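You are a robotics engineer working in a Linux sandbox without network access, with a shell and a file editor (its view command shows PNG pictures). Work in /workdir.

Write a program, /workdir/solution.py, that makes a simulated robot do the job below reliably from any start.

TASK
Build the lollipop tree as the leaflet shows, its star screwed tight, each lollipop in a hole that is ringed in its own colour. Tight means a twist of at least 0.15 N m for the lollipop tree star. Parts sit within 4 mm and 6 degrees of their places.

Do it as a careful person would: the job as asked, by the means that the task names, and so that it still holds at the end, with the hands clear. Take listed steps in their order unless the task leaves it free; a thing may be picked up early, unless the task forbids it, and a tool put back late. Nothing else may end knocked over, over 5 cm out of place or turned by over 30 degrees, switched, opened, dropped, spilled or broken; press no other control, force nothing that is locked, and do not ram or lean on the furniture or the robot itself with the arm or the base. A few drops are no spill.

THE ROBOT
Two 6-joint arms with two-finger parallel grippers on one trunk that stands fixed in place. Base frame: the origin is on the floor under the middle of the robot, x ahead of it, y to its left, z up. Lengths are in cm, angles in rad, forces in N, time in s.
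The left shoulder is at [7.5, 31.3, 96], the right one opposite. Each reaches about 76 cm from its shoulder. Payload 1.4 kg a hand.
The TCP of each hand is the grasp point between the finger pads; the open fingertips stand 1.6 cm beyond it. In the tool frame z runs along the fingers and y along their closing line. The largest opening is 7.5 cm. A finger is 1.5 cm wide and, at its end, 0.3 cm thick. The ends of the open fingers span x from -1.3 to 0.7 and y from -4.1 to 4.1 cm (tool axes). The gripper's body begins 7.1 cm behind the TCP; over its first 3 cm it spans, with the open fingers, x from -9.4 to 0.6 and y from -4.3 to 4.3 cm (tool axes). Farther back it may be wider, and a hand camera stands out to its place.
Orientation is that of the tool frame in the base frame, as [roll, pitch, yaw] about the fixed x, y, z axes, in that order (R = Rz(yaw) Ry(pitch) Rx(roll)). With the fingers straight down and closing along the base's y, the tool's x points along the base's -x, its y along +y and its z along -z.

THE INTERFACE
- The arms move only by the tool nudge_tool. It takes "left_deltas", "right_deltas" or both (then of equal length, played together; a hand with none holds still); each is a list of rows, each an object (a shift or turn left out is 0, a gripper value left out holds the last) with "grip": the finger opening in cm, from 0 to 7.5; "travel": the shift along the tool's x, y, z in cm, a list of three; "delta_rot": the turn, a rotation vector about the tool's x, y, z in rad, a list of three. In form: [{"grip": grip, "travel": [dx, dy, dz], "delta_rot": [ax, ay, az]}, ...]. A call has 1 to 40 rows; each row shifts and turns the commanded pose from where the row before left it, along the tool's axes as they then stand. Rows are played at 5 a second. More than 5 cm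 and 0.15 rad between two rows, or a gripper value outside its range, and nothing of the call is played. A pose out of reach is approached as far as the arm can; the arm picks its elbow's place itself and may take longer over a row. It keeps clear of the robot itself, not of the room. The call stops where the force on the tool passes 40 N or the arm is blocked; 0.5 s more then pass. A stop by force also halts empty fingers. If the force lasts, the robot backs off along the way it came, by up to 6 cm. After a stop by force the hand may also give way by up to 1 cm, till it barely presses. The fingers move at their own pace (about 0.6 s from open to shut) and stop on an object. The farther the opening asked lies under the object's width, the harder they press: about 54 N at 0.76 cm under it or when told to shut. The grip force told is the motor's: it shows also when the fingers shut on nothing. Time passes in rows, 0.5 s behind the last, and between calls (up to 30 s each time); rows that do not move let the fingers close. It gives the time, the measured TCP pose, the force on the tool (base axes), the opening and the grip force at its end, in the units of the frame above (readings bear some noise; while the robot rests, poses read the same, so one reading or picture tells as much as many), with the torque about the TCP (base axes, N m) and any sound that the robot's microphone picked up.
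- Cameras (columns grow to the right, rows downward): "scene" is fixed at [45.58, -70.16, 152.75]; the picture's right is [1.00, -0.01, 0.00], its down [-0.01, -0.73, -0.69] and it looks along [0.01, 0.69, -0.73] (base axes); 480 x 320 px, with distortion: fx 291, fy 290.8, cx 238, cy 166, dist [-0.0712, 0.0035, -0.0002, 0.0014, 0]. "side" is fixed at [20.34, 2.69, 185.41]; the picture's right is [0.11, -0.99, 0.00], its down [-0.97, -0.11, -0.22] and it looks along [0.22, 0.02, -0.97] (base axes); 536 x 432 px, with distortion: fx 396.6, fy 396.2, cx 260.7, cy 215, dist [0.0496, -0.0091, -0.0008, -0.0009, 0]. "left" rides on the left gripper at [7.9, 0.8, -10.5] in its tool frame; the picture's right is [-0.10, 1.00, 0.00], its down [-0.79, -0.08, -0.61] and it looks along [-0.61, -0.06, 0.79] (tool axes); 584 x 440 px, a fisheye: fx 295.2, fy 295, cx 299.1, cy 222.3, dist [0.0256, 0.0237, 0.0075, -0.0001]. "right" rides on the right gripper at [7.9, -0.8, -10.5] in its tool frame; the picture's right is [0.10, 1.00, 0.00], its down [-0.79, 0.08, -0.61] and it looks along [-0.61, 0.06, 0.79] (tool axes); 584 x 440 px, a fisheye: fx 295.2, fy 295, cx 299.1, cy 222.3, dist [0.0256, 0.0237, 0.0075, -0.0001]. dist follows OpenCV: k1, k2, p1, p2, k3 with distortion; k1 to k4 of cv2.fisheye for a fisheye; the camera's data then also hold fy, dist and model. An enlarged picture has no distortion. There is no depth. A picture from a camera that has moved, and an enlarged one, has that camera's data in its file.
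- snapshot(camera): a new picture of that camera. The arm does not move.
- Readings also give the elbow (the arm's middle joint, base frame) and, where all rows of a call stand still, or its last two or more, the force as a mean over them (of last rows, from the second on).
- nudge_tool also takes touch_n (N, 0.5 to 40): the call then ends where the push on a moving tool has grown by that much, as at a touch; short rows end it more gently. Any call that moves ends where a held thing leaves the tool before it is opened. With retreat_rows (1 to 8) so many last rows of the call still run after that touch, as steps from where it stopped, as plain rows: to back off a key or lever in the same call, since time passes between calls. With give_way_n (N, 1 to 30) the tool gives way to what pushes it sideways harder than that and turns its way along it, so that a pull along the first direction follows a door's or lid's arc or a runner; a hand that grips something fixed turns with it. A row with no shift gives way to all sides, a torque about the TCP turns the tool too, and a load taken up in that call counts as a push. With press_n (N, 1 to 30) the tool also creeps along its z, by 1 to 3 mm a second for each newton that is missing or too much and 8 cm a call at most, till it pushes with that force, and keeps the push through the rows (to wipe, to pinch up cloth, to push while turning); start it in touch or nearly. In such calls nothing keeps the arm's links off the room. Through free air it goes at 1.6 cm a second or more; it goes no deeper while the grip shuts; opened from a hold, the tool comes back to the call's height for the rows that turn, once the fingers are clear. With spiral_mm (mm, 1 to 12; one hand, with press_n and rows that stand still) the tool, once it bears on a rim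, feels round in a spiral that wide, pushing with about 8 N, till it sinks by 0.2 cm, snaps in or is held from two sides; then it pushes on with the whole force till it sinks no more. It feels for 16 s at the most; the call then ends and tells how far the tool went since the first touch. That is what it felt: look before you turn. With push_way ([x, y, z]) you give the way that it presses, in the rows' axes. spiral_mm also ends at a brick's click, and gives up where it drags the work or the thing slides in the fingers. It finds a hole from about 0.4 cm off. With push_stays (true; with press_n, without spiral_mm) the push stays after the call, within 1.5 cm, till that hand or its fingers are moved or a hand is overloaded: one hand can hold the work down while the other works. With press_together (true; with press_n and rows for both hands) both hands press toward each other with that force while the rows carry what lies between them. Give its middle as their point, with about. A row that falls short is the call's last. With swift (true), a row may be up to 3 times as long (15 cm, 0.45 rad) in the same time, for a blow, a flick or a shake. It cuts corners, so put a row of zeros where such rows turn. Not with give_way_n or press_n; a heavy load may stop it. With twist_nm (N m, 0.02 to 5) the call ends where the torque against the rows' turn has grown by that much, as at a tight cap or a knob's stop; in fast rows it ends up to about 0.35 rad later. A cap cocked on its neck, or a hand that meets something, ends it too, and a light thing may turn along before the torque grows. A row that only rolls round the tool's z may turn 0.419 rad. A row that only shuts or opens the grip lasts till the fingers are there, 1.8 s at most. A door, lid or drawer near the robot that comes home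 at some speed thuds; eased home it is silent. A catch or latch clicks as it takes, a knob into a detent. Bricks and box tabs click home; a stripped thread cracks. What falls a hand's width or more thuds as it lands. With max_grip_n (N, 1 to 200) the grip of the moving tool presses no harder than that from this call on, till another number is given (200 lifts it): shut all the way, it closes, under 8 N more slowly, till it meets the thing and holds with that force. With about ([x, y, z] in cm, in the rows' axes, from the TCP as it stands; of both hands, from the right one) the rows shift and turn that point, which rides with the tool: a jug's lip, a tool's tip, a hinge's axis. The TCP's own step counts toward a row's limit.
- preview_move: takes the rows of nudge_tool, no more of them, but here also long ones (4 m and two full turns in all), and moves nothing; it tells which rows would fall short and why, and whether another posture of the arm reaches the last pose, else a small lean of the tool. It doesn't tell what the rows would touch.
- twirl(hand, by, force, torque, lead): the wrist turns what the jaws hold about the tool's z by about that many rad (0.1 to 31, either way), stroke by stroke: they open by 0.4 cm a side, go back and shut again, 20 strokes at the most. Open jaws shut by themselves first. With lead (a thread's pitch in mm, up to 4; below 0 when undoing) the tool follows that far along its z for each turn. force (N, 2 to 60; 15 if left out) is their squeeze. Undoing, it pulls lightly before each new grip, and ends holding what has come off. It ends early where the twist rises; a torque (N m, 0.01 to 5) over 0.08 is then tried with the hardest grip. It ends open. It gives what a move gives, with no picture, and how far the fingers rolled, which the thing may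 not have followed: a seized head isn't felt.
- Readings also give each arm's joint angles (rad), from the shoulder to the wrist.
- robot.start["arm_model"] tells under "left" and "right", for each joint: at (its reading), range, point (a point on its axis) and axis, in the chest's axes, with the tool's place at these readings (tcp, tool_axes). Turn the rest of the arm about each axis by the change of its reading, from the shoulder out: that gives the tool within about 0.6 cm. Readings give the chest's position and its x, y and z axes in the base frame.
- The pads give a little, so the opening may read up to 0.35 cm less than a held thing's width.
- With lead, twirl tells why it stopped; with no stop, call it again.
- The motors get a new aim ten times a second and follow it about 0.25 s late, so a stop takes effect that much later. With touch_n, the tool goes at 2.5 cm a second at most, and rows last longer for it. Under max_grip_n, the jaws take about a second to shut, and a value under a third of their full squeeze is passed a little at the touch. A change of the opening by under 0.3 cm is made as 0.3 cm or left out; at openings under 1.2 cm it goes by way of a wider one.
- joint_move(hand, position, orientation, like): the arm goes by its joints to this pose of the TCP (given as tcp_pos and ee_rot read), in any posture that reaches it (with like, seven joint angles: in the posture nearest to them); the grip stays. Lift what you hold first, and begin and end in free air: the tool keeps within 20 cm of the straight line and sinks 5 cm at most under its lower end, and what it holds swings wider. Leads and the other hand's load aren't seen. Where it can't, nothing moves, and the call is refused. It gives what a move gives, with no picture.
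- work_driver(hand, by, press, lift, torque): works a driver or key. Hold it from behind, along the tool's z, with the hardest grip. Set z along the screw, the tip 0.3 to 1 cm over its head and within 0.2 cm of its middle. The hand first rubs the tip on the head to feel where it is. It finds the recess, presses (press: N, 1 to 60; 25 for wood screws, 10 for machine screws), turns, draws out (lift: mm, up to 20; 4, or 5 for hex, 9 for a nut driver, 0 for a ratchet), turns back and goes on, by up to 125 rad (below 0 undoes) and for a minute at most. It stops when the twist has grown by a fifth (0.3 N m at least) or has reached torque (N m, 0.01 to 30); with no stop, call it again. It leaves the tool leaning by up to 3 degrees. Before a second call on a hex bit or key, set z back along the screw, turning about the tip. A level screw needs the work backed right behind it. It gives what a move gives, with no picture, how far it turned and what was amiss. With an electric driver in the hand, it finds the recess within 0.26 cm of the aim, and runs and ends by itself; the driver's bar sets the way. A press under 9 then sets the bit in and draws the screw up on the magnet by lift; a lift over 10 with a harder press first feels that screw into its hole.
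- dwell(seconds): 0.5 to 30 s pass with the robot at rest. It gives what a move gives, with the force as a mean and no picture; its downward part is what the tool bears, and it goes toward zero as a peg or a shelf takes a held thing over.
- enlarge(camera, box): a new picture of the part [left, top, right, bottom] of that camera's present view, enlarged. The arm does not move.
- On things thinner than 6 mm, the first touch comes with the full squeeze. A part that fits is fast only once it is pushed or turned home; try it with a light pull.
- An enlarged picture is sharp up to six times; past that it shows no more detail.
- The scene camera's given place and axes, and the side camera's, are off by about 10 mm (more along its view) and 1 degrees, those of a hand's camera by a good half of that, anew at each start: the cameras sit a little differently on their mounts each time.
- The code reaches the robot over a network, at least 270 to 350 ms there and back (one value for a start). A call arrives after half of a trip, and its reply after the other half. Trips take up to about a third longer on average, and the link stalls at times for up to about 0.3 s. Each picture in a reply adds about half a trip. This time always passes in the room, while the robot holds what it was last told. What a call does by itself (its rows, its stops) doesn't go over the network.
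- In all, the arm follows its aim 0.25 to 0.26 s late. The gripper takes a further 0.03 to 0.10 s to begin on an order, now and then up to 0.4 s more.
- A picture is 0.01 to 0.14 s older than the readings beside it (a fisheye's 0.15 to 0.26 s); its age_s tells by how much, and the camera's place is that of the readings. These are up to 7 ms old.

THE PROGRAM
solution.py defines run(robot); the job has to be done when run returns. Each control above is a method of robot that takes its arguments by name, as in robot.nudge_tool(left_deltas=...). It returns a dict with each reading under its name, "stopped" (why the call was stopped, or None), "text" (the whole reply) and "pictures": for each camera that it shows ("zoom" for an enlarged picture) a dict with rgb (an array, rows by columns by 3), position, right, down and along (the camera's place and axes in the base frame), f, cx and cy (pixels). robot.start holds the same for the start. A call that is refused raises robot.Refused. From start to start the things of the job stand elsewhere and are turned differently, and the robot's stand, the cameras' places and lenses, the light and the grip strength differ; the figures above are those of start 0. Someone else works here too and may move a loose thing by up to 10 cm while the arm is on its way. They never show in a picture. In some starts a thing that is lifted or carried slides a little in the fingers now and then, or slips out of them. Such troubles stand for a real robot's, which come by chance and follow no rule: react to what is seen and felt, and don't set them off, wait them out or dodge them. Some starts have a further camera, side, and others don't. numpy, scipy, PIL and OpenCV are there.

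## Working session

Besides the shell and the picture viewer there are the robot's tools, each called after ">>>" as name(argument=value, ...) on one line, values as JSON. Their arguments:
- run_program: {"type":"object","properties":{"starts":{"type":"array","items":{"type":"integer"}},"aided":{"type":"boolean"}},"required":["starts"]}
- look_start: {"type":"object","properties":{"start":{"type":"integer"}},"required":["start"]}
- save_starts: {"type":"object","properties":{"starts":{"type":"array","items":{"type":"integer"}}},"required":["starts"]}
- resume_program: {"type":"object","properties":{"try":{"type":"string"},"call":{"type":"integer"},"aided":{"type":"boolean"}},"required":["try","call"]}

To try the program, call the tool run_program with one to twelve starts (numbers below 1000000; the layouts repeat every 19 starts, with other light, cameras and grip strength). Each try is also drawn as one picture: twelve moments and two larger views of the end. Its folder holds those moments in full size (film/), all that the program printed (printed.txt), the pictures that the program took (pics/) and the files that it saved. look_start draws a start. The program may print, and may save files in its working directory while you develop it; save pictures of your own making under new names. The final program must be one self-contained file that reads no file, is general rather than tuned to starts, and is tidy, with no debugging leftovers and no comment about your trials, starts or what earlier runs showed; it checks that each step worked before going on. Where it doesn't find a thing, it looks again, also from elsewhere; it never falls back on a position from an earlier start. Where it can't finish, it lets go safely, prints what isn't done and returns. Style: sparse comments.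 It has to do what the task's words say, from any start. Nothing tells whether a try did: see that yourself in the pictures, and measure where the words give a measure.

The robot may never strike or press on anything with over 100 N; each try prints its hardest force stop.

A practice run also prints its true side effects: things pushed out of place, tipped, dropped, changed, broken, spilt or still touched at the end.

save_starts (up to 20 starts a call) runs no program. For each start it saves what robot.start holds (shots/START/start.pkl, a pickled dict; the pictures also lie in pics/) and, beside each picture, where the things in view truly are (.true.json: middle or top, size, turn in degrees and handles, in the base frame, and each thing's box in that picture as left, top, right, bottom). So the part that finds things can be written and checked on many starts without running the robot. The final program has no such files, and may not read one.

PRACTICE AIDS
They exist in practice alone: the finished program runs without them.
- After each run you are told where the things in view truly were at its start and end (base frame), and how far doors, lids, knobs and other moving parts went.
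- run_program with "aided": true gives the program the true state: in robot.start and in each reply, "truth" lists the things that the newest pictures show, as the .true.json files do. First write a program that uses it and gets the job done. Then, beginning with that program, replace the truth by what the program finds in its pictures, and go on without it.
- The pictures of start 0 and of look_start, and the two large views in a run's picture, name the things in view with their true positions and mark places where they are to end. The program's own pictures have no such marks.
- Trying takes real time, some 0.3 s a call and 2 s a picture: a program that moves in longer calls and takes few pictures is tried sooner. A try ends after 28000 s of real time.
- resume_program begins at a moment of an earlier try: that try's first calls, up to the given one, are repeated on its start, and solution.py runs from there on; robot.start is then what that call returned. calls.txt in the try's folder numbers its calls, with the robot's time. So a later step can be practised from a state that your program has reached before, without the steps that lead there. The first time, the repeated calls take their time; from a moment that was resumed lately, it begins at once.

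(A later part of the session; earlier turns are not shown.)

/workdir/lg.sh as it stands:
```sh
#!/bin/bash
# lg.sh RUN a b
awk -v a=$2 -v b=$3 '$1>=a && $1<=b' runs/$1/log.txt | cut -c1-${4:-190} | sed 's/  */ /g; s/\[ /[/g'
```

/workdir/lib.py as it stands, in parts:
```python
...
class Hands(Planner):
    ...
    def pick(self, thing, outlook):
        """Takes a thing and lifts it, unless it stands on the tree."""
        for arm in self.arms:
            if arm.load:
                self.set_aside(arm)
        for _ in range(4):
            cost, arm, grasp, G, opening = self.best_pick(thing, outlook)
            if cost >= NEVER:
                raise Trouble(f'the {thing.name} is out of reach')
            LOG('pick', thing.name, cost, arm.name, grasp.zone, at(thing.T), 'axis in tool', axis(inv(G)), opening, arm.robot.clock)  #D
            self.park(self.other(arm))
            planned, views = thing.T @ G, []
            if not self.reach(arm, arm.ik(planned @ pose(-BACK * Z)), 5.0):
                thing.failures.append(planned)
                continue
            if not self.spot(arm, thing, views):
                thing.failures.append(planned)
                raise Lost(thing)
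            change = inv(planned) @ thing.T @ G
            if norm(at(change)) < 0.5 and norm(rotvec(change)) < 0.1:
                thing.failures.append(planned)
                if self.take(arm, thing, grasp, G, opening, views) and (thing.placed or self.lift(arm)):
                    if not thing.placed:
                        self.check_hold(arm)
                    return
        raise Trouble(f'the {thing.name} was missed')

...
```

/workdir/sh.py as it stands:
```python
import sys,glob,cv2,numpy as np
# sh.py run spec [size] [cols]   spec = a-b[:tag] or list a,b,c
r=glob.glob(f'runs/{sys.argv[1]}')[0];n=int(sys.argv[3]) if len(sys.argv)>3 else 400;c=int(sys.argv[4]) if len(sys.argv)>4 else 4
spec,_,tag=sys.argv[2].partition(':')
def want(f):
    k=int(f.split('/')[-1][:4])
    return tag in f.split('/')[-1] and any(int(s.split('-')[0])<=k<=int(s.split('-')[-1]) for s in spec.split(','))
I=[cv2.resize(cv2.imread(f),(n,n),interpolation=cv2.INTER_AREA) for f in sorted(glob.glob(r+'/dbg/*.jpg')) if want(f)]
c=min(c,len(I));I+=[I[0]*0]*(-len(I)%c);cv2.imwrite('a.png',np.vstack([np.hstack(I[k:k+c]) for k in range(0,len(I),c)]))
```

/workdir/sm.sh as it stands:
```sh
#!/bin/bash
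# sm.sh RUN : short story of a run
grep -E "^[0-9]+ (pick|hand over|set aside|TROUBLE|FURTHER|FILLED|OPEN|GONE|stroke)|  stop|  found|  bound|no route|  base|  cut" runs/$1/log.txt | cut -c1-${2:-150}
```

```bash
cd /workdir; cat dev/p2c.py
```

```text
# ---------------------------------------------------------------- finding the parts

SWEETS = ['red', 'orange', 'green', 'blue', 'purple', 'pink']
PAINT = {'trunk': 'wood', 'tier': 'white', 'bead': 'teal', 'star': 'yellow'}
MIDDLE = {'lollipop': 0, 'trunk': BODY / 2, 'tier': DISC, 'bead': BEAD / 2, 'star': 2.3}


class Thing:
    def __init__(self, kind, T, colour=None):
        self.kind, self.T, self.colour = kind, T, colour or PAINT[kind]
        self.name, self.label = f'{colour} {kind}' if colour else kind, colour or kind
        self.pieces = [(self.colour if c is None else c, points) for c, points in SHAPES[kind]]
        self.holder, self.placed, self.failures = None, False, []

    @property
    def middle(self):
        return at(self.T) + MIDDLE[self.kind] * axis(self.T)

    @property
    def upright(self):
        return axis(self.T)[2] > 0.97 and not self.holder

    def showing(self, views):
        """The nearest views that show this thing's colour where it is taken to be."""
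        def shows(view):
            patch = view.project(carry(frame(self.middle, self.middle - at(view.T)), circle(8, 0.7)))
            return np.mean((unlike(view.sample(view.tone, patch), self.colour) < 2.5) * view.sample(unhidden(view), patch)) > 0.4

        return sorted([v for v in views if norm(at(v.T) - self.middle) < 55 and shows(v)], key=lambda v: norm(at(v.T) - self.middle))[:6]


def woodiness(view):
    def grade():
        u, v = view.tone[..., 0], view.tone[..., 1]
        return np.clip((u - 0.42) / 0.13, 0, 1) * (u < 0.9) * (np.abs(v - 0.2 * u) < 0.09)

    return view.kept('woodiness', grade)


class Census:
    """For each cell of a box of space, the share of the views that show each colour there."""
    STEP = 0.6

    def __init__(self, views, low, high):
        self.low, self.views = np.array(low), views
        axes = [np.arange(a, b, self.STEP, dtype=np.float32) for a, b in zip(low, high)]
        cells = np.stack(grid(*axes), 1)
        counts = np.zeros((len(COLOURS) + 2, len(cells)), np.float32)
        for view in views:
            near = np.flatnonzero(norm(cells - at(view.T)) < 48)
            px = np.rint(view.project(cells[near]))
            clear = view.sample(unhidden(view), px) > 0.5
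            near, px = near[clear], px[clear]
            counts[view.sample(colours(view), px).astype(int), near] += 1
            counts[-1, near] += view.sample(woodiness(view), px)
        self.shares = (counts / np.maximum(counts[:-1].sum(0) + 0.5, 3)).reshape([-1] + [len(a) for a in axes])

    def share(self, colour):
        return self.shares[-1 if colour == 'wood' else COLOURS.index(colour)]

    def peaks(self, colour, least, apart, most):
        level = ndimage.gaussian_filter(self.share(colour), 1.0, mode='constant')
        tops = np.argwhere((level > least) & (level == ndimage.maximum_filter(level, 3)))
        found = []
        for point in tops[np.argsort(-level[tuple(tops.T)])] * self.STEP + self.low:
            if len(found) < most and all(norm(point - p) > apart for p in found):
                found.append(point)
        return found

    def filled(self, colour, points):
        return ndimage.map_coordinates(self.share(colour), np.moveaxis((points - self.low) / self.STEP, -1, 0), order=1).mean(-1)


def stick_direction(views, colour, ball, ways):
    """Of the given directions from the ball, the one in which the views show a stick."""
    score = np.zeros(len(ways))
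    for view in views:
        def ridge():
            blue = np.log(view.smooth[..., 2])
            crest = cv2.morphologyEx(blue, cv2.MORPH_TOPHAT, cv2.getStructuringElement(cv2.MORPH_ELLIPSE, (15, 15)))
            return cv2.GaussianBlur(np.clip(crest / 0.3, 0, 1) * (norm(view.tone[..., :2]) < 0.3), (0, 0), 1.2)

        shaft = view.project(ball + ways[:, None] * np.linspace(NECK + 0.2, TIP - 0.2, 14)[:, None])
        length = np.sin(angle(ways, ball - at(view.T)))
        score += view.sample(view.kept('ridge', ridge), shaft).mean(1) * np.minimum(2 * length, 1)
        score += 0.3 * view.sample(painted(view, colour), view.project(ball + 1.8 * ways)) * (length > 0.75)
    return ways[np.argmax(score)]


def round_spots(view, colour):
    """Where balls of a colour would be that look like the round spots of this view."""
    def search():
        mask = ndimage.binary_fill_holes(cv2.morphologyEx(painted(view, colour), cv2.MORPH_CLOSE, np.ones((3, 3))) > 0)
        depth = cv2.distanceTransform(mask.astype(np.uint8), cv2.DIST_L2, cv2.DIST_MASK_PRECISE)
        peaks = np.argwhere((depth > 4) & (depth == cv2.dilate(depth, np.ones((11, 11)))))[:, ::-1]
        spots = []
        for px in peaks:
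            E = frame(at(view.T), view.ray(px))
            cone = np.linspace(0.5, 1.7, 31) * depth[px[1], px[0]] / view.f[0]
            rays = unit(circle(24)[:, None] * cone[:, None] + Z)
            line = view.project(carry(E, rays))
            inside = view.sample(mask.astype(np.float32), line) > 0.5
            end = inside.argmin(1)
            good = ~inside.all(1) & (end > 0) & (view.sample(unhidden(view), line[np.arange(24), (end + 4).clip(0, 30)]) > 0.5)
            rim, weight = rays[np.arange(24), end], good * 1.0
            for _ in range(6):
                m = np.linalg.lstsq(rim * weight[:, None], weight, rcond=None)[0]
                radius = np.arccos(1 / max(norm(m), 1 + 1e-6))
                off = angle(rim, m) / radius - 1
                weight = good / (1 + (off / 0.05) ** 2)
            centre = carry(E, [unit(m) * 0.965 * BALL / np.sin(radius)])[0]
            if (good & (np.abs(off) < 0.08)).sum() >= 13 and all(angle(centre - at(E), s - at(E)) > radius for s in spots):
                spots.append(centre)
        return carry(inv(view.T), np.reshape(spots, (-1, 3)))

    return carry(view.T, view.kept('spots ' + colour, search))


def find_balls(views, colour):
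    """Centres of balls that at least two views agree on, each with those views."""
    spots = [(v, p) for v in views for p in round_spots(v, colour) if norm(p - at(v.T)) < 60]
    if not spots:
        return []
    centres, eyes = np.array([p for _, p in spots]), np.array([at(v.T) for v, _ in spots])
    rays, far = unit(centres - eyes), norm(centres - eyes)[:, None, None]
    lengthwise = rays[:, :, None] * rays[:, None]
    trust = (np.eye(3) - lengthwise) / (0.1 + 0.004 * far) ** 2 + lengthwise / (0.002 * far ** 2 + 0.02 * far) ** 2
    blend = lambda w: np.linalg.solve(np.tensordot(w, trust, 1), np.tensordot(w, trust @ centres[..., None], 1))[..., 0]
    free, found = np.ones(len(spots), bool), []
    i, j = np.triu_indices(len(spots))
    guesses = blend(np.eye(len(spots))[i] + np.eye(len(spots))[j])
    off = guesses[:, None] - centres
    misfit = np.einsum('gsi,sij,gsj->gs', off, trust, off)
    while True:
        gain = np.maximum(10 - misfit, 0) * free
        members = gain[np.argmax(gain.sum(1))] > 0
        if gain.sum(1).max() < 13:
            return found
        ball = blend(members * 1.0)
        if np.median(far[members, 0, 0] / norm(ball - eyes[members])) < 1.2:
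            found.append((ball, [spots[k][0] for k in np.flatnonzero(members)]))
        free &= ~members


def lollipop_at(views, colour, ball, shown, ways):
    near = [v for v in views if norm(at(v.T) - ball) < 48]
    thing = Thing('lollipop', frame(ball, -stick_direction(near, colour, ball, ways)), colour)
    shown = sorted(shown, key=lambda v: norm(at(v.T) - ball))[:5]
    pieces = thing.pieces + [('white', tube(STICK, -TIP, -NECK, 12))]
    thing.T, thing.quality = fit(shown, pieces, thing.T, [0.3, 0.3, 0.3, 0.05, 0.05, 1e-3], (0.3, 0.15, 0.1))
    if thing.upright:
        thing.T = pose(at(thing.T))
    return thing


def best_fit(kind, views, guesses):
    """The thing at the best of the guessed poses after fitting, or None."""
    best = None
    for T in guesses:
        thing = Thing(kind, T)
        shown = thing.showing(views)
        if len(shown) >= 2:
            thing.T, thing.quality = fit(shown, thing.pieces, T, [0.4] * 3 + [0.12, 0.12, 0.3], (0.5, 0.4, 0.3, 0.2, 0.15, 0.1))
            LOG('      guess', kind, thing.middle, axis(thing.T), thing.quality) if OFF == '2' else 0  #D
            if thing.quality > (best.quality if best else 0.25):
                best = thing
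    return best


def trunk_likeness(views, T):
    """How well the views show the edges of a trunk's body, square ends and rod at each of the poses."""
    along = np.array([0.5, 2.2, 3.9, 5.6, 7.3, -0.9, 8.4, 9.3, 10.2, 11.6, 12.6, 13.6])
    radius = np.array([1.5] * 5 + [0.8] * 4 + [0.3] * 3)
    offsets = np.stack([np.maximum(radius - 0.4, 0), radius + 0.4], 1)[:, None] * np.array([[1], [-1]])
    spine = at(T)[:, None] + along[:, None] * axis(T)[:, None]
    score, weight = np.zeros(spine.shape[:2]), np.zeros(spine.shape[:2])
    for view in views:
        k = np.flatnonzero((norm(spine[:, 3] - at(view.T)) < 45) & (view.sample(unhidden(view), view.project(spine[:, 3])) > 0.5))
        if len(k):
            across = np.cross(axis(T)[k], unit(spine[k, 3] - at(view.T)))
            px = view.project(spine[k])[:, :, None, None]
            px = px + (view.project(spine[k] + unit(across)[:, None])[:, :, None, None] - px) * offsets[..., None]
            inner, outer = np.moveaxis(view.sample(view.tone, px), -2, 0)
            suits = np.where(along[:, None] > SHAFT, inner[..., 0] < 0.3, (unlike(inner, 'wood') < 2) & (inner[..., 0] > outer[..., 0]))
            seen = view.sample(unhidden(view), px[:, :, 0, 0]) * np.clip(norm(across) * 4 - 1, 0, 1)[:, None]
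            score[k] += seen * (suits * np.tanh(norm((inner - outer) * [1, 1, 0.4]) / 0.12)).mean(-1)
            weight[k] += seen
    parts = [score[:, k].sum(1) / (weight[:, k].sum(1) + 3) + 0.02 for k in (np.s_[:5], np.s_[5:9], np.s_[9:])]
    return np.prod(parts, 0) ** (1 / 3)


def find_trunk(census, floor):
    """The trunk, standing or lying."""
    random = np.random.default_rng(0)
    cells = np.argwhere(census.share('wood').max(2) > 0.3) * census.STEP + census.low[:2]
    core = np.vstack([circle(3, 0.7, z) for z in np.linspace(1, BODY - 1, 4)])
    guesses = []
    for ways, heights, most in ([Z], (1.0, 1.8), 1500), (circle(48), (1.1,), 12000):
        spots = np.vstack([np.c_[cells, np.full(len(cells), floor + z)] for z in heights])
        T = np.concatenate([frame(spots - BODY / 2 * way * [1, 1, 0], way) for way in ways])
        fill = census.filled('wood', carry(T, core))
        T = T[np.argsort(-fill)[:min(most, (fill > 0.25).sum())]]
        T = T[np.argsort(-trunk_likeness(census.views, T))[:15]]
        for size in (0.4, 0.3, 0.2, 0.15) if len(T) else ():
            tries = T[:, None] @ twist(np.r_[[np.zeros(6)], random.normal(0, size, (30, 6)) * [1, 1, 1.5, 0.15, 0.15, 0]])
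            score = trunk_likeness(census.views, tries.reshape(-1, 4, 4)).reshape(len(T), -1)
            T = tries[np.arange(len(T)), score.argmax(1)]
        guesses += list(zip(score.max(1), T)) if len(T) else []
    LOG('      trunk', [(round(g[0], 2), at(g[1]), axis(g[1])) for g in sorted(guesses, key=lambda g: -g[0])[:30:14]]) if OFF == '2' else 0  #D
    best = [T for score, T in sorted(guesses, key=lambda g: -g[0])[:1] if score > 0.3]
    return best_fit('trunk', census.views, [T @ turn(Z, roll) for T in best for roll in np.arange(3) * PI / 6])


def extents(view, colour, point):
    """Directions across the view, and how far the coloured patch at the point reaches in each."""
    steps = np.arange(-5.5, 5.5, 0.1)
    plane = np.stack([*np.meshgrid(steps, steps), np.zeros((len(steps),) * 2)], -1)
    E = frame(point, point - at(view.T))
    px = view.project(carry(E, plane))
    tone = view.sample(view.tone, px) * [1, 1, 0] + np.multiply(TONES[colour], Z)
    labels = ndimage.label(ndimage.binary_opening(unlike(tone, colour) < 2.3))[0]
    middle = np.bincount(labels[norm(plane) < 1.2], minlength=2)[1:]
    patch = labels == middle.argmax() + 1
    if not middle.max():
        return np.zeros((0, 4))
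    cut = ndimage.binary_dilation(view.sample(unhidden(view), px) < 0.5, iterations=3, border_value=1)[patch]
    reach = plane[patch] @ circle(16).T
    return np.c_[circle(16) @ E[:3, :3].T, reach.max(0) + 0.1][~cut[reach.argmax(0)]]


def find_small(census, kind):
    """The bead or the star, in any attitude."""
    thing = Thing(kind, pose())
    corners = np.vstack([p[::len(p) // 32 + 1] for _, p in thing.pieces]) - MIDDLE[kind] * Z
    turns = (frame([0, 0, 0], directions(300))[:, None] @ turn(Z, np.arange(0, PI, PI / 10 if kind == 'star' else 4))).reshape(-1, 4, 4)
    guesses = []
    for point in census.peaks(thing.colour, 0.3, 4, 3):
        views = Thing(kind, pose(point - MIDDLE[kind] * Z)).showing(census.views)
        seen = np.vstack([extents(v, thing.colour, point) for v in views] + [np.zeros((0, 4))])
        if len(seen) < 20:
            continue
        ways = seen[:, :3]
        short = seen[:, 3] - (carry(turns, corners) @ ways.T).max(1)
        weight = np.ones_like(short)
        for _ in range(4):
            shift = np.linalg.solve(ways.T * weight[:, None] @ ways + 0.01 * np.eye(3), ((weight * short) @ ways)[..., None])[..., 0]
            weight = 1 / (1 + ((short - shift @ ways.T) / 0.2) ** 2)
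        guesses += [pose(point + shift[k]) @ turns[k] @ pose(-MIDDLE[kind] * Z) for k in np.argsort(-weight.sum(1))[:2]]
        guesses += [pose(point + shift[np.argmax(weight.sum(1))] - BEAD / 2 * Z)] * (kind == 'bead')
    thing = best_fit(kind, census.views, guesses)
    if thing and kind == 'bead' and axis(thing.T)[2] < 0:
        thing.T = thing.T @ pose(BEAD * Z) @ turn(X, PI)
    return thing


def fit_rings(views, T, holes, spread, limits=(1.0, 0.3, 0.15)):
    """The pose near T at which the holes suit the rings in the views, and how many rings were matched."""
    sights = []
    for view in views:
        points = carry(T, holes)
        scale = view.f[0] / norm(points - at(view.T))
        marks = ring_marks(view, min(2.6 * scale.max(), 150))
        if marks:
            sights.append((view, np.array([m[0] for m in marks]), scale))
    start, x, count = T, np.zeros(6), 0
    for limit in limits:
        pairs = []
        for view, px, scale in sights:
            gap = norm(view.project(carry(T, holes))[:, None] - px) / scale[:, None]
            seen = gap.min(1) < limit
            pairs.append((view, holes[seen], px[gap.argmin(1)[seen]], scale[seen, None]))
        count = sum(len(p[1]) for p in pairs)
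        miss = lambda x: np.concatenate([((v.project(carry(start @ twist(x), h)) - px) / s).ravel() / 0.03 for v, h, px, s in pairs] + [x / spread])
        x = least_squares(miss, x, loss='soft_l1').x
        T = start @ twist(x)
    return T, count


def find_tier(views, level):
    """The tier from its pink rings, which lie near the given height."""
    guesses = []
    for view in views:
        marks = [m[0] for m in ring_marks(view, 37) if min(m[1], key=m[1].get) == 'pink' and view.ray(m[0])[2] < -0.4]
        for a, b, c in itertools.permutations(view.on_level(np.reshape(marks, (-1, 2)), level), 3):
            if abs(norm(a - c) - 9.2) < 1.3 and norm((a + c) / 2 + np.cross(Z, a - c) / 2 - b) < 1:
                guesses.append(frame((a + c) / 2 - DISC * Z, Z, a - c) @ turn(Z, PI / 4))
    guesses = np.reshape(guesses, (-1, 4, 4))
    while len(guesses):
        alike = norm(at(guesses)[:, None] - at(guesses)) < 1.5
        best = np.argmax(alike.sum(1))
        near = sorted([v for v in views if v.sample(painted(v, 'pink'), v.project(carry(guesses[best], TIER_HOLES + 0.6 * X))).sum() > 1.5],
                      key=lambda v: norm(at(v.T) - at(guesses[best])))[:5]
        T, count = fit_rings(near, guesses[best], TIER_HOLES, [1, 1, 1, 0.1, 0.1, 0.2], (1.5, 0.7, 0.5))
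        LOG('      tier', at(T), axis(T), count, len(near)) if OFF == '2' else 0  #D
        if count >= 6 and axis(T)[2] > 0.9:
            return Thing('tier', T)
        guesses = guesses[~alike[best]]
    return None
```

```bash
cd /workdir; ./lg.sh 049_start1 795 817 150; echo; ./lg.sh 049_start1 892 902 150 | head -12; echo; ./lg.sh 049_start1 958 982 150 | grep -v trace; python sh.py 049_start1 799-817,893-901,960-982 320 5;  ls runs/049_start1/dbg | grep jpg | awk '($0>="0799" && $0<="0818") || ($0>="0893" && $0<="0902")|| ($0>="0960" && $0<="0983")' | tr '\n' ' '
```

```text
795 width 2.57 2.62 52.4
798 evidence 3.94 4.22
798 hold blue lollipop [-0.19 0.04 0.84] [-0.04 0.2 -0.98] moved [0.01 0.04 0.02] 4.22 q 0.65
800 setting 0.61 0.28 least 0.65
803 to [-0.35 0.25 0.9 ] tip [-0.25 0.23 0.86] tilt [0.14 -0.01 -0.03] F [-1.8 2.5 -0.1]
804 evidence 1.26 8.92
805 evidence 0.86 7.09
805 hold blue lollipop [-0.18 0.04 0.82] [-0.04 0.2 -0.98] moved [0.01 -0. -0.03] 0.0 q 0.4
805 tree [0.15 0.01 0.08] [-0.01 -0.01 0.34] q 0.68
806 to [0. 0. 0.3] tip [0.11 0.15 0.03] tilt [0.06 -0.21 -0.03] F [0. -1.8 0.3]
807 to [0. 0. 0.3] tip [0.03 -0.02 0.08] tilt [-0.04 -0.24 -0.03] F [-1.5 0.6 -1.7]
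808 trace [0.39 -0.26 -1. ] tip [0.07 -0.09 -0.49] tilt [0.13 0.38 -0.24] F [1.3 -2.8 2.3]
809 trace [0.08 -0.02 -1.7 ] tip [-0.08 -0.14 -0.57] tilt [-0.05 0.53 -0.18] F [-2.9 3. 1.6]
810 trace [0.08 -0.02 -1.7 ] tip [0. 0.17 -1.76] tilt [0.53 -0.09 -0.27] F [-4.6 4.5 -1.1]
811 tree [0.14 0.03 0.12] [0.16 0.05 0.24] q 0.59
811 ball [0.08 -0.1 5.8 ] from [0.1 -0. 5.6] q 0.79
812 trace [0.03 -0.07 -1.75] tip [0.04 0.34 -1.5 ] tilt [1.1 3.1 0.08] F [-1.1 1.5 0.5]
812 release 0 1.6 [-1.04 0.06 2.56 -0.06] closing [-0.59 0.78 0.21] ball [0.35 0.33 5.89] axis [3.29 -0.02]
815 tree [0.08 -0.06 0.15] [0.12 0.05 0.2 ] q 0.56
815 ball [1.04 0.1 5.8 ] from [0.26 0.36 5.86] q 0.19
817 spot blue lollipop [-0.5 -0.67 0.19] [0. -0. -0.] q 0.22
817 TROUBLE Lost('the blue lollipop got lost')

893 setting 0.27 0.36 least 0.65
896 to [-0.06 -0.11 0.9 ] tip [-0.01 0.1 0.98] tilt [0.13 -0.24 -0.14] F [-0.4 -1.4 -1.1]
897 evidence 7.81 12.75
897 hold orange lollipop [-0.05 0.03 1. ] [-0.4 -0.62 -0.68] moved [-0.01 0. 0.02] 12.75 q 0.62
898 TROUBLE Trouble('the orange lollipop has turned in the hand')
898 setting 0.26 0.36 least 0.65
901 to [0.06 0.12 0.9 ] tip [0.08 0.05 0.94] tilt [-0.43 -0. -0.13] F [-1.1 1.7 2.8]
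902 evidence 8.06 0.63
902 hold orange lollipop [-0.07 0.02 1.01] [-0.4 -0.61 -0.69] moved [-0.02 -0.02 0. ] 0.63 q 0.77
902 tree [-0.1 0.03 0.01] [0.19 0.01 0.17] q 0.94

959 evidence 5.68 2.12
959 hold purple lollipop [-0.31 0.04 0.81] [-0.37 0.02 -0.93] moved [-0.2 0.04 -0.11] 2.12 q 0.49
961 setting 0.46 0.19 least 0.56
964 to [0.09 -0.09 0.9 ] tip [0.08 -0.08 0.87] tilt [0.36 0.29 -0.05] F [-1.9 -0.7 1.8]
965 evidence 2.9 0.74
966 evidence 3.01 14.44
966 hold purple lollipop [-0.28 0.02 0.79] [-0.59 0.03 -0.81] moved [0.03 -0.02 -0.02] 14.44 q 0.78
967 TROUBLE Trouble('the purple lollipop has turned in the hand')
967 setting 0.13 0.19 least 0.56
970 to [-0.12 0.12 0.9 ] tip [-0.27 0.1 0.97] tilt [0.38 0.32 -0.13] F [0.6 0.9 0.4]
971 evidence 6.0 2.06
971 hold purple lollipop [-0.33 0.01 0.77] [-0.56 0.02 -0.83] moved [-0.05 -0.01 -0.02] 2.06 q 0.64
971 tree [0.01 0.07 0.06] [0.16 0.18 0.32] q 0.78
972 to [0. 0. 0.3] tip [-0.08 0.02 0.53] tilt [-0.18 -0.03 -0.07] F [-1. -1.5 -0.1]
978 to [-0.09 0.09 0.9 ] tip [-0.18 0.17 0.57] tilt [0.23 0.3 -0.01] F [-0.6 -1.6 -1.5]
979 evidence 6.23 12.67
979 hold purple lollipop [-0.3 0.02 0.82] [-0.37 0.01 -0.93] moved [0.03 0. 0.05] 12.67 q 0.73
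980 TROUBLE Trouble('the purple lollipop has turned in the hand')
980 setting 0.44 0.19 least 0.56
0805_hold.jpg 0805_tree.jpg 0811_ball.jpg 0815_ball.jpg 0817_spot.jpg 0897_hold.jpg 0966_hold.jpg 0971_hold.jpg 0971_tree.jpg 0979_hold.jpg 
```

View /workdir/a.png

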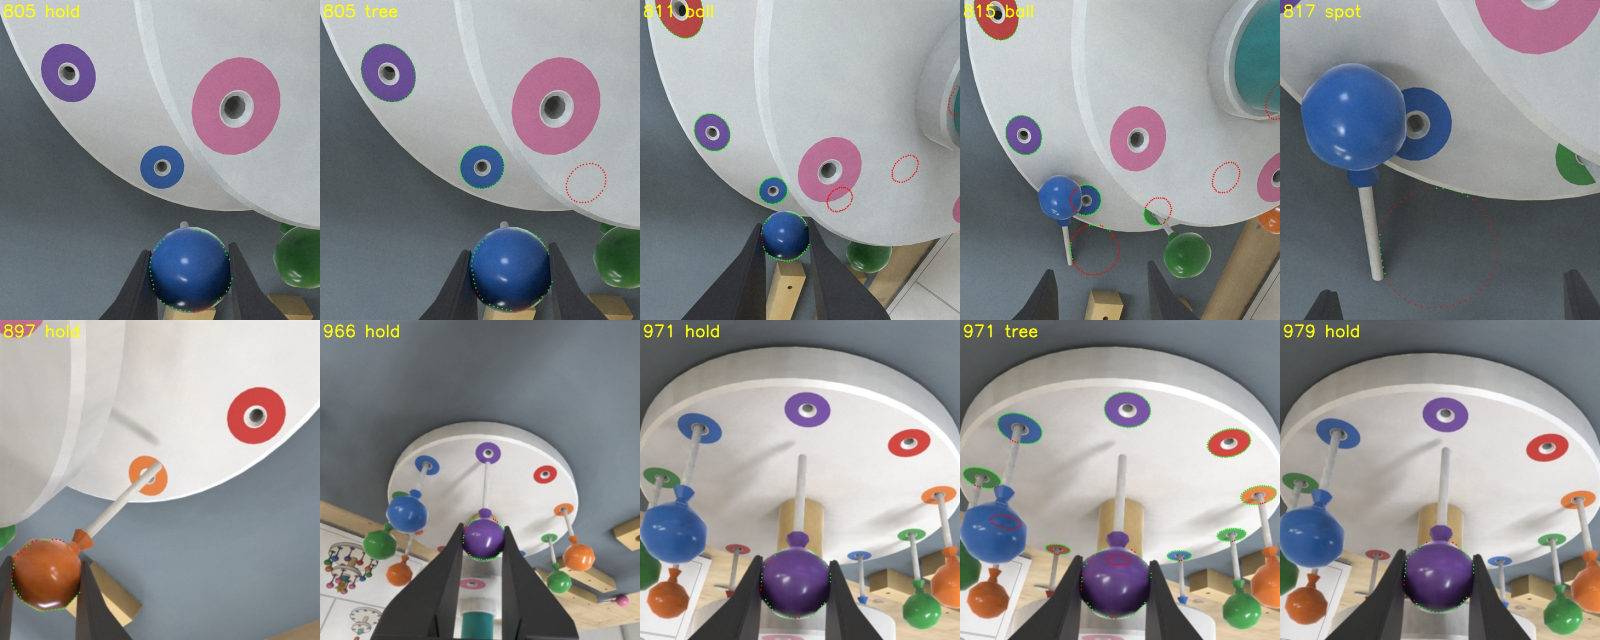

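```bash
cd /workdir; ./sm.sh 049_start9 110 | sed -n '12,200p' | grep -v stroke | grep -v "^[0-9]* FILLED" | sed 's/axis in tool/ax/; s/  */ /g; s/lollipop//' | awk '$1<760 || $1>1400'; ./lg.sh 049_start9 596 640 150 | grep -v evid
```

```text
447 base [ 0.05 0.07 -0.03] [ 0.15 -0.03 0.02] 20
447 pick red  11.68 left stick [45.7 48.96 75.84] ax [0.97 0. 0.26] 1.98 754.6
463 hand over red  to right ball ax [-0.3 0.5 -0.81] [32.65 22.3 95.53] 781.8
494 pick purple  2.06 left ball [44.56 31.97 82.94] ax [-0.15 -0.5 -0.85] 4.22 838.0
524 pick orange  2.06 right ball [ 50.4 -23.22 82.91] ax [-0.15 0.5 -0.85] 4.22 882.8
552 pick blue  1.85 left ball [51.43 25.52 82.91] ax [-0. -0.26 -0.97] 4.22 926.5
586 pick green  9.58 right stick [ 45.22 -38.62 76.87] ax [-1. 0. 0.] 1.98 977.9
600 hand over green  to left ball ax [-0.38 0.64 -0.66] [32.89 17.33 82.69] 996.4
604 TROUBLE Trouble('the left arm finds no way')
604 hand over green  to left ball ax [-0.38 0.64 -0.66] [36.68 18.75 90.28] 1006.2
621 TROUBLE Trouble('the green  was not passed on')
621 hand over green  to left ball ax [-0.38 0.64 -0.66] [36.58 19.86 84.62] 1030.2
642 TROUBLE Trouble('the green  was not passed on')
642 hand over green  to left ball ax [-0.38 0.64 -0.66] [36.05 21.1 84.7 ] 1060.5
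663 TROUBLE Trouble('the green  was not passed on')
663 hand over green  to left ball ax [-0.38 0.64 -0.66] [34.72 19.95 86.87] 1086.3
685 TROUBLE Trouble('the green  was not passed on')
685 hand over green  to left ball ax [-0.38 0.64 -0.66] [33.94 12.76 86.02] 1113.8
704 TROUBLE Trouble('the green  was not passed on')
706 set aside green  [30.46 34.53 77.05] [0.24 0.96 0.14] 1.54
711 OPEN green [ 2.72 -8.37 0. ] 1148.0
711 pick green  4.54 left ball [30.59 34.5 77.26] ax [-0.56 -0.5 -0.66] 4.22 1148.0
717 TROUBLE Lost('the green  got lost')
729 found green  [31.7 39.35 76.99] [-0.2 -0.96 0.18]
729 pick green  4.42 left ball [31.7 39.35 76.99] ax [-0.62 -0.26 -0.74] 4.22 1174.9
754 pick blue  7.54 left stick [38.73 17.76 76.75] ax [ 1. 0. -0.] 1.98 1216.4
1408 pick pink  2.14 right ball [45.8 -1.03 93.33] ax [-0. 0.5 -0.87] 4.22 2272.5
1421 pick pink  1.89 left ball [40.49 4.58 93.35] ax [-0.33 0.26 -0.91] 4.22 2289.6
1452 pick red  12.47 left ball [50.92 0.45 83.62] ax [-0.13 -0.64 -0.75] 3.42 2334.6
1458 TROUBLE Lost('the red  got lost')
1458 pick orange  1.95 right ball [50.57 -3.95 83.61] ax [-0.15 0.5 -0.85] 4.22 2371.3
1474 pick orange  1.99 right ball [50.61 -3.81 83.61] ax [-0.15 0.5 -0.85] 4.22 2394.7
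1487 pick blue  1.45 left ball [45.41 10.38 83.64] ax [-0. 0. -1.] 4.22 2411.2
1503 pick pink  2.29 left ball [44.93 4.53 93.35] ax [-0.34 0. -0.94] 4.22 2433.5
1506 pick pink  2.42 left ball [45.37 4.33 93.5 ] ax [-0.34 0. -0.94] 4.22 2439.9
1520 pick pink  2.08 right ball [45.92 -1.06 93.33] ax [-0. 0.5 -0.87] 4.22 2457.9
1537 pick pink  1.38 right ball [39.44 -1.15 93.33] ax [-0.34 0. -0.94] 4.22 2483.6
1562 found red  [33.1 1.63 84.19] [ 0.09 -0.29 0.95]
1588 found red  [33.1 1.45 83.73] [ 0.09 -0.3 0.95]
1614 found red  [33.11 1.39 83.67] [0. 0. 1.]
1614 found red  [50.87 0.55 83.6 ] [-0.39 0.03 0.92]
1614 OPEN red [8.8 0. 0. ] 2607.5
1614 pick red  24.38 left ball [50.87 0.55 83.6 ] ax [ 0.13 -0.64 -0.75] 4.22 2607.5
1620 pick red  11.57 right ball [50.98 0.28 83.61] ax [-0.38 0.64 -0.66] 3.42 2619.6
1649 pick red  3.32 right ball [52.13 1.45 83.62] ax [-0.43 0.5 -0.75] 4.22 2664.1
1663 pick red  3.25 right ball [52.06 1.47 83.63] ax [-0.43 0.5 -0.75] 4.22 2683.2
1679 pick red  3.34 right ball [52.13 1.53 83.63] ax [-0.43 0.5 -0.75] 4.22 2703.8
1710 pick red  3.63 right ball [52.11 0.83 83.62] ax [-0.3 0.5 -0.81] 4.22 2750.0
1724 pick red  3.27 left ball [52.01 1.78 83.63] ax [-0.33 -0.26 -0.91] 4.22 2800.4
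1741 pick orange  1.6 right ball [35.43 7.27 83.63] ax [-0.17 -0.26 -0.95] 4.22 2828.2
1757 pick pink  1.54 left ball [46. 5.57 93.35] ax [-0.17 -0.26 -0.95] 4.22 2856.3
1774 pick pink  2.15 right ball [45.92 -1. 93.33] ax [-0. 0.5 -0.87] 4.22 2884.3
1791 pick pink  1.62 left ball [39.55 3.63 93.34] ax [-0.34 0. -0.94] 4.22 2909.1
596 take right stick off [0.07 0.05 -0.04] [0. 0.01 -0.07]
597 width 0.25 0.38 51.2
600 hold green lollipop [-6.57 0.05 1.03] [-1. 0.02 -0. ] moved [0. 0.05 0.03] 1.25 q 0.36
600 setting 1000.02 1000.0 least 0.54
600 hand over green lollipop to left ball axis in tool [-0.38 0.64 -0.66] [32.89 17.33 82.69] 996.4
604 hold green lollipop [-4.35 -0.04 5.73] [-0.66 0.01 0.75] moved [2.21 -0.09 4.7 ] 48.84 q 0.4
604 TROUBLE Trouble('the left arm finds no way')
604 setting 1000.02 1000.0 least 0.54
604 hand over green lollipop to left ball axis in tool [-0.38 0.64 -0.66] [36.68 18.75 90.28] 1006.2
606 go right 1 [36.41 18.82 89.53] off 0.8
608 hold green lollipop [-4.87 0.22 5.68] [-0.73 -0.06 0.68] moved [-0.52 0.26 -0.05] 6.88 q 0.38
612 spot green lollipop [0.53 -0.24 0.57] [0. -0. -0.] q 0.05
615 spot green lollipop [-0.24 0.47 -0.6 ] [0. 0. -0.] q 0.04
618 take left ball off [-0.04 0.01 -0. ] [-0.26 0.22 -0.2 ]
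619 width 0.0 2.62 38.2
621 TROUBLE Trouble('the green lollipop was not passed on')
621 setting 1000.02 1000.0 least 0.54
621 hand over green lollipop to left ball axis in tool [-0.38 0.64 -0.66] [36.58 19.86 84.62] 1030.2
627 hold green lollipop [-4.9 0.18 5.65] [-0.74 -0.06 0.67] moved [-0.03 -0.04 -0.02] 0.46 q 0.38
631 spot green lollipop [0.69 0.33 0.26] [0. 0. -0.] q 0.02
634 spot green lollipop [0.67 0.38 0.28] [-0. -0. 0.] q 0.14
639 take left ball off [0.06 -0.06 0.11] [0.12 0.1 0.13]
640 width 0.0 2.62 37.8
```

```bash
cd /workdir; ./lg.sh 049_start9 586 596 150 | grep -v evid; python sh.py 049_start9 586-634,1452-1458 320 5
```

```text
586 tree [-0.01 0. 0.09] [-0.09 -0.08 -0.17] q 0.68
586 ball [0.59 0.05 5.8 ] from [0.42 -0.01 5.91] q 0.89
586 LEAN blue lollipop [0.59 0.05 5.8 ] truth ([46.3, 10.7, 80.0], 5, -98.0) 977.9
586 FILLED blue [2.72 8.37 0. ] 977.9
586 pick green lollipop 9.58 right stick [45.22 -38.62 76.87] axis in tool [-1. 0. 0.] 1.98 977.9
591 spot green lollipop [0.05 0.14 0.09] [-0.02 0.04 0.31] q 0.76
593 spot green lollipop [-0.01 -0.02 0.01] [0. 0.37 0.2 ] q 0.73
596 take right stick off [0.07 0.05 -0.04] [0. 0.01 -0.07]
```

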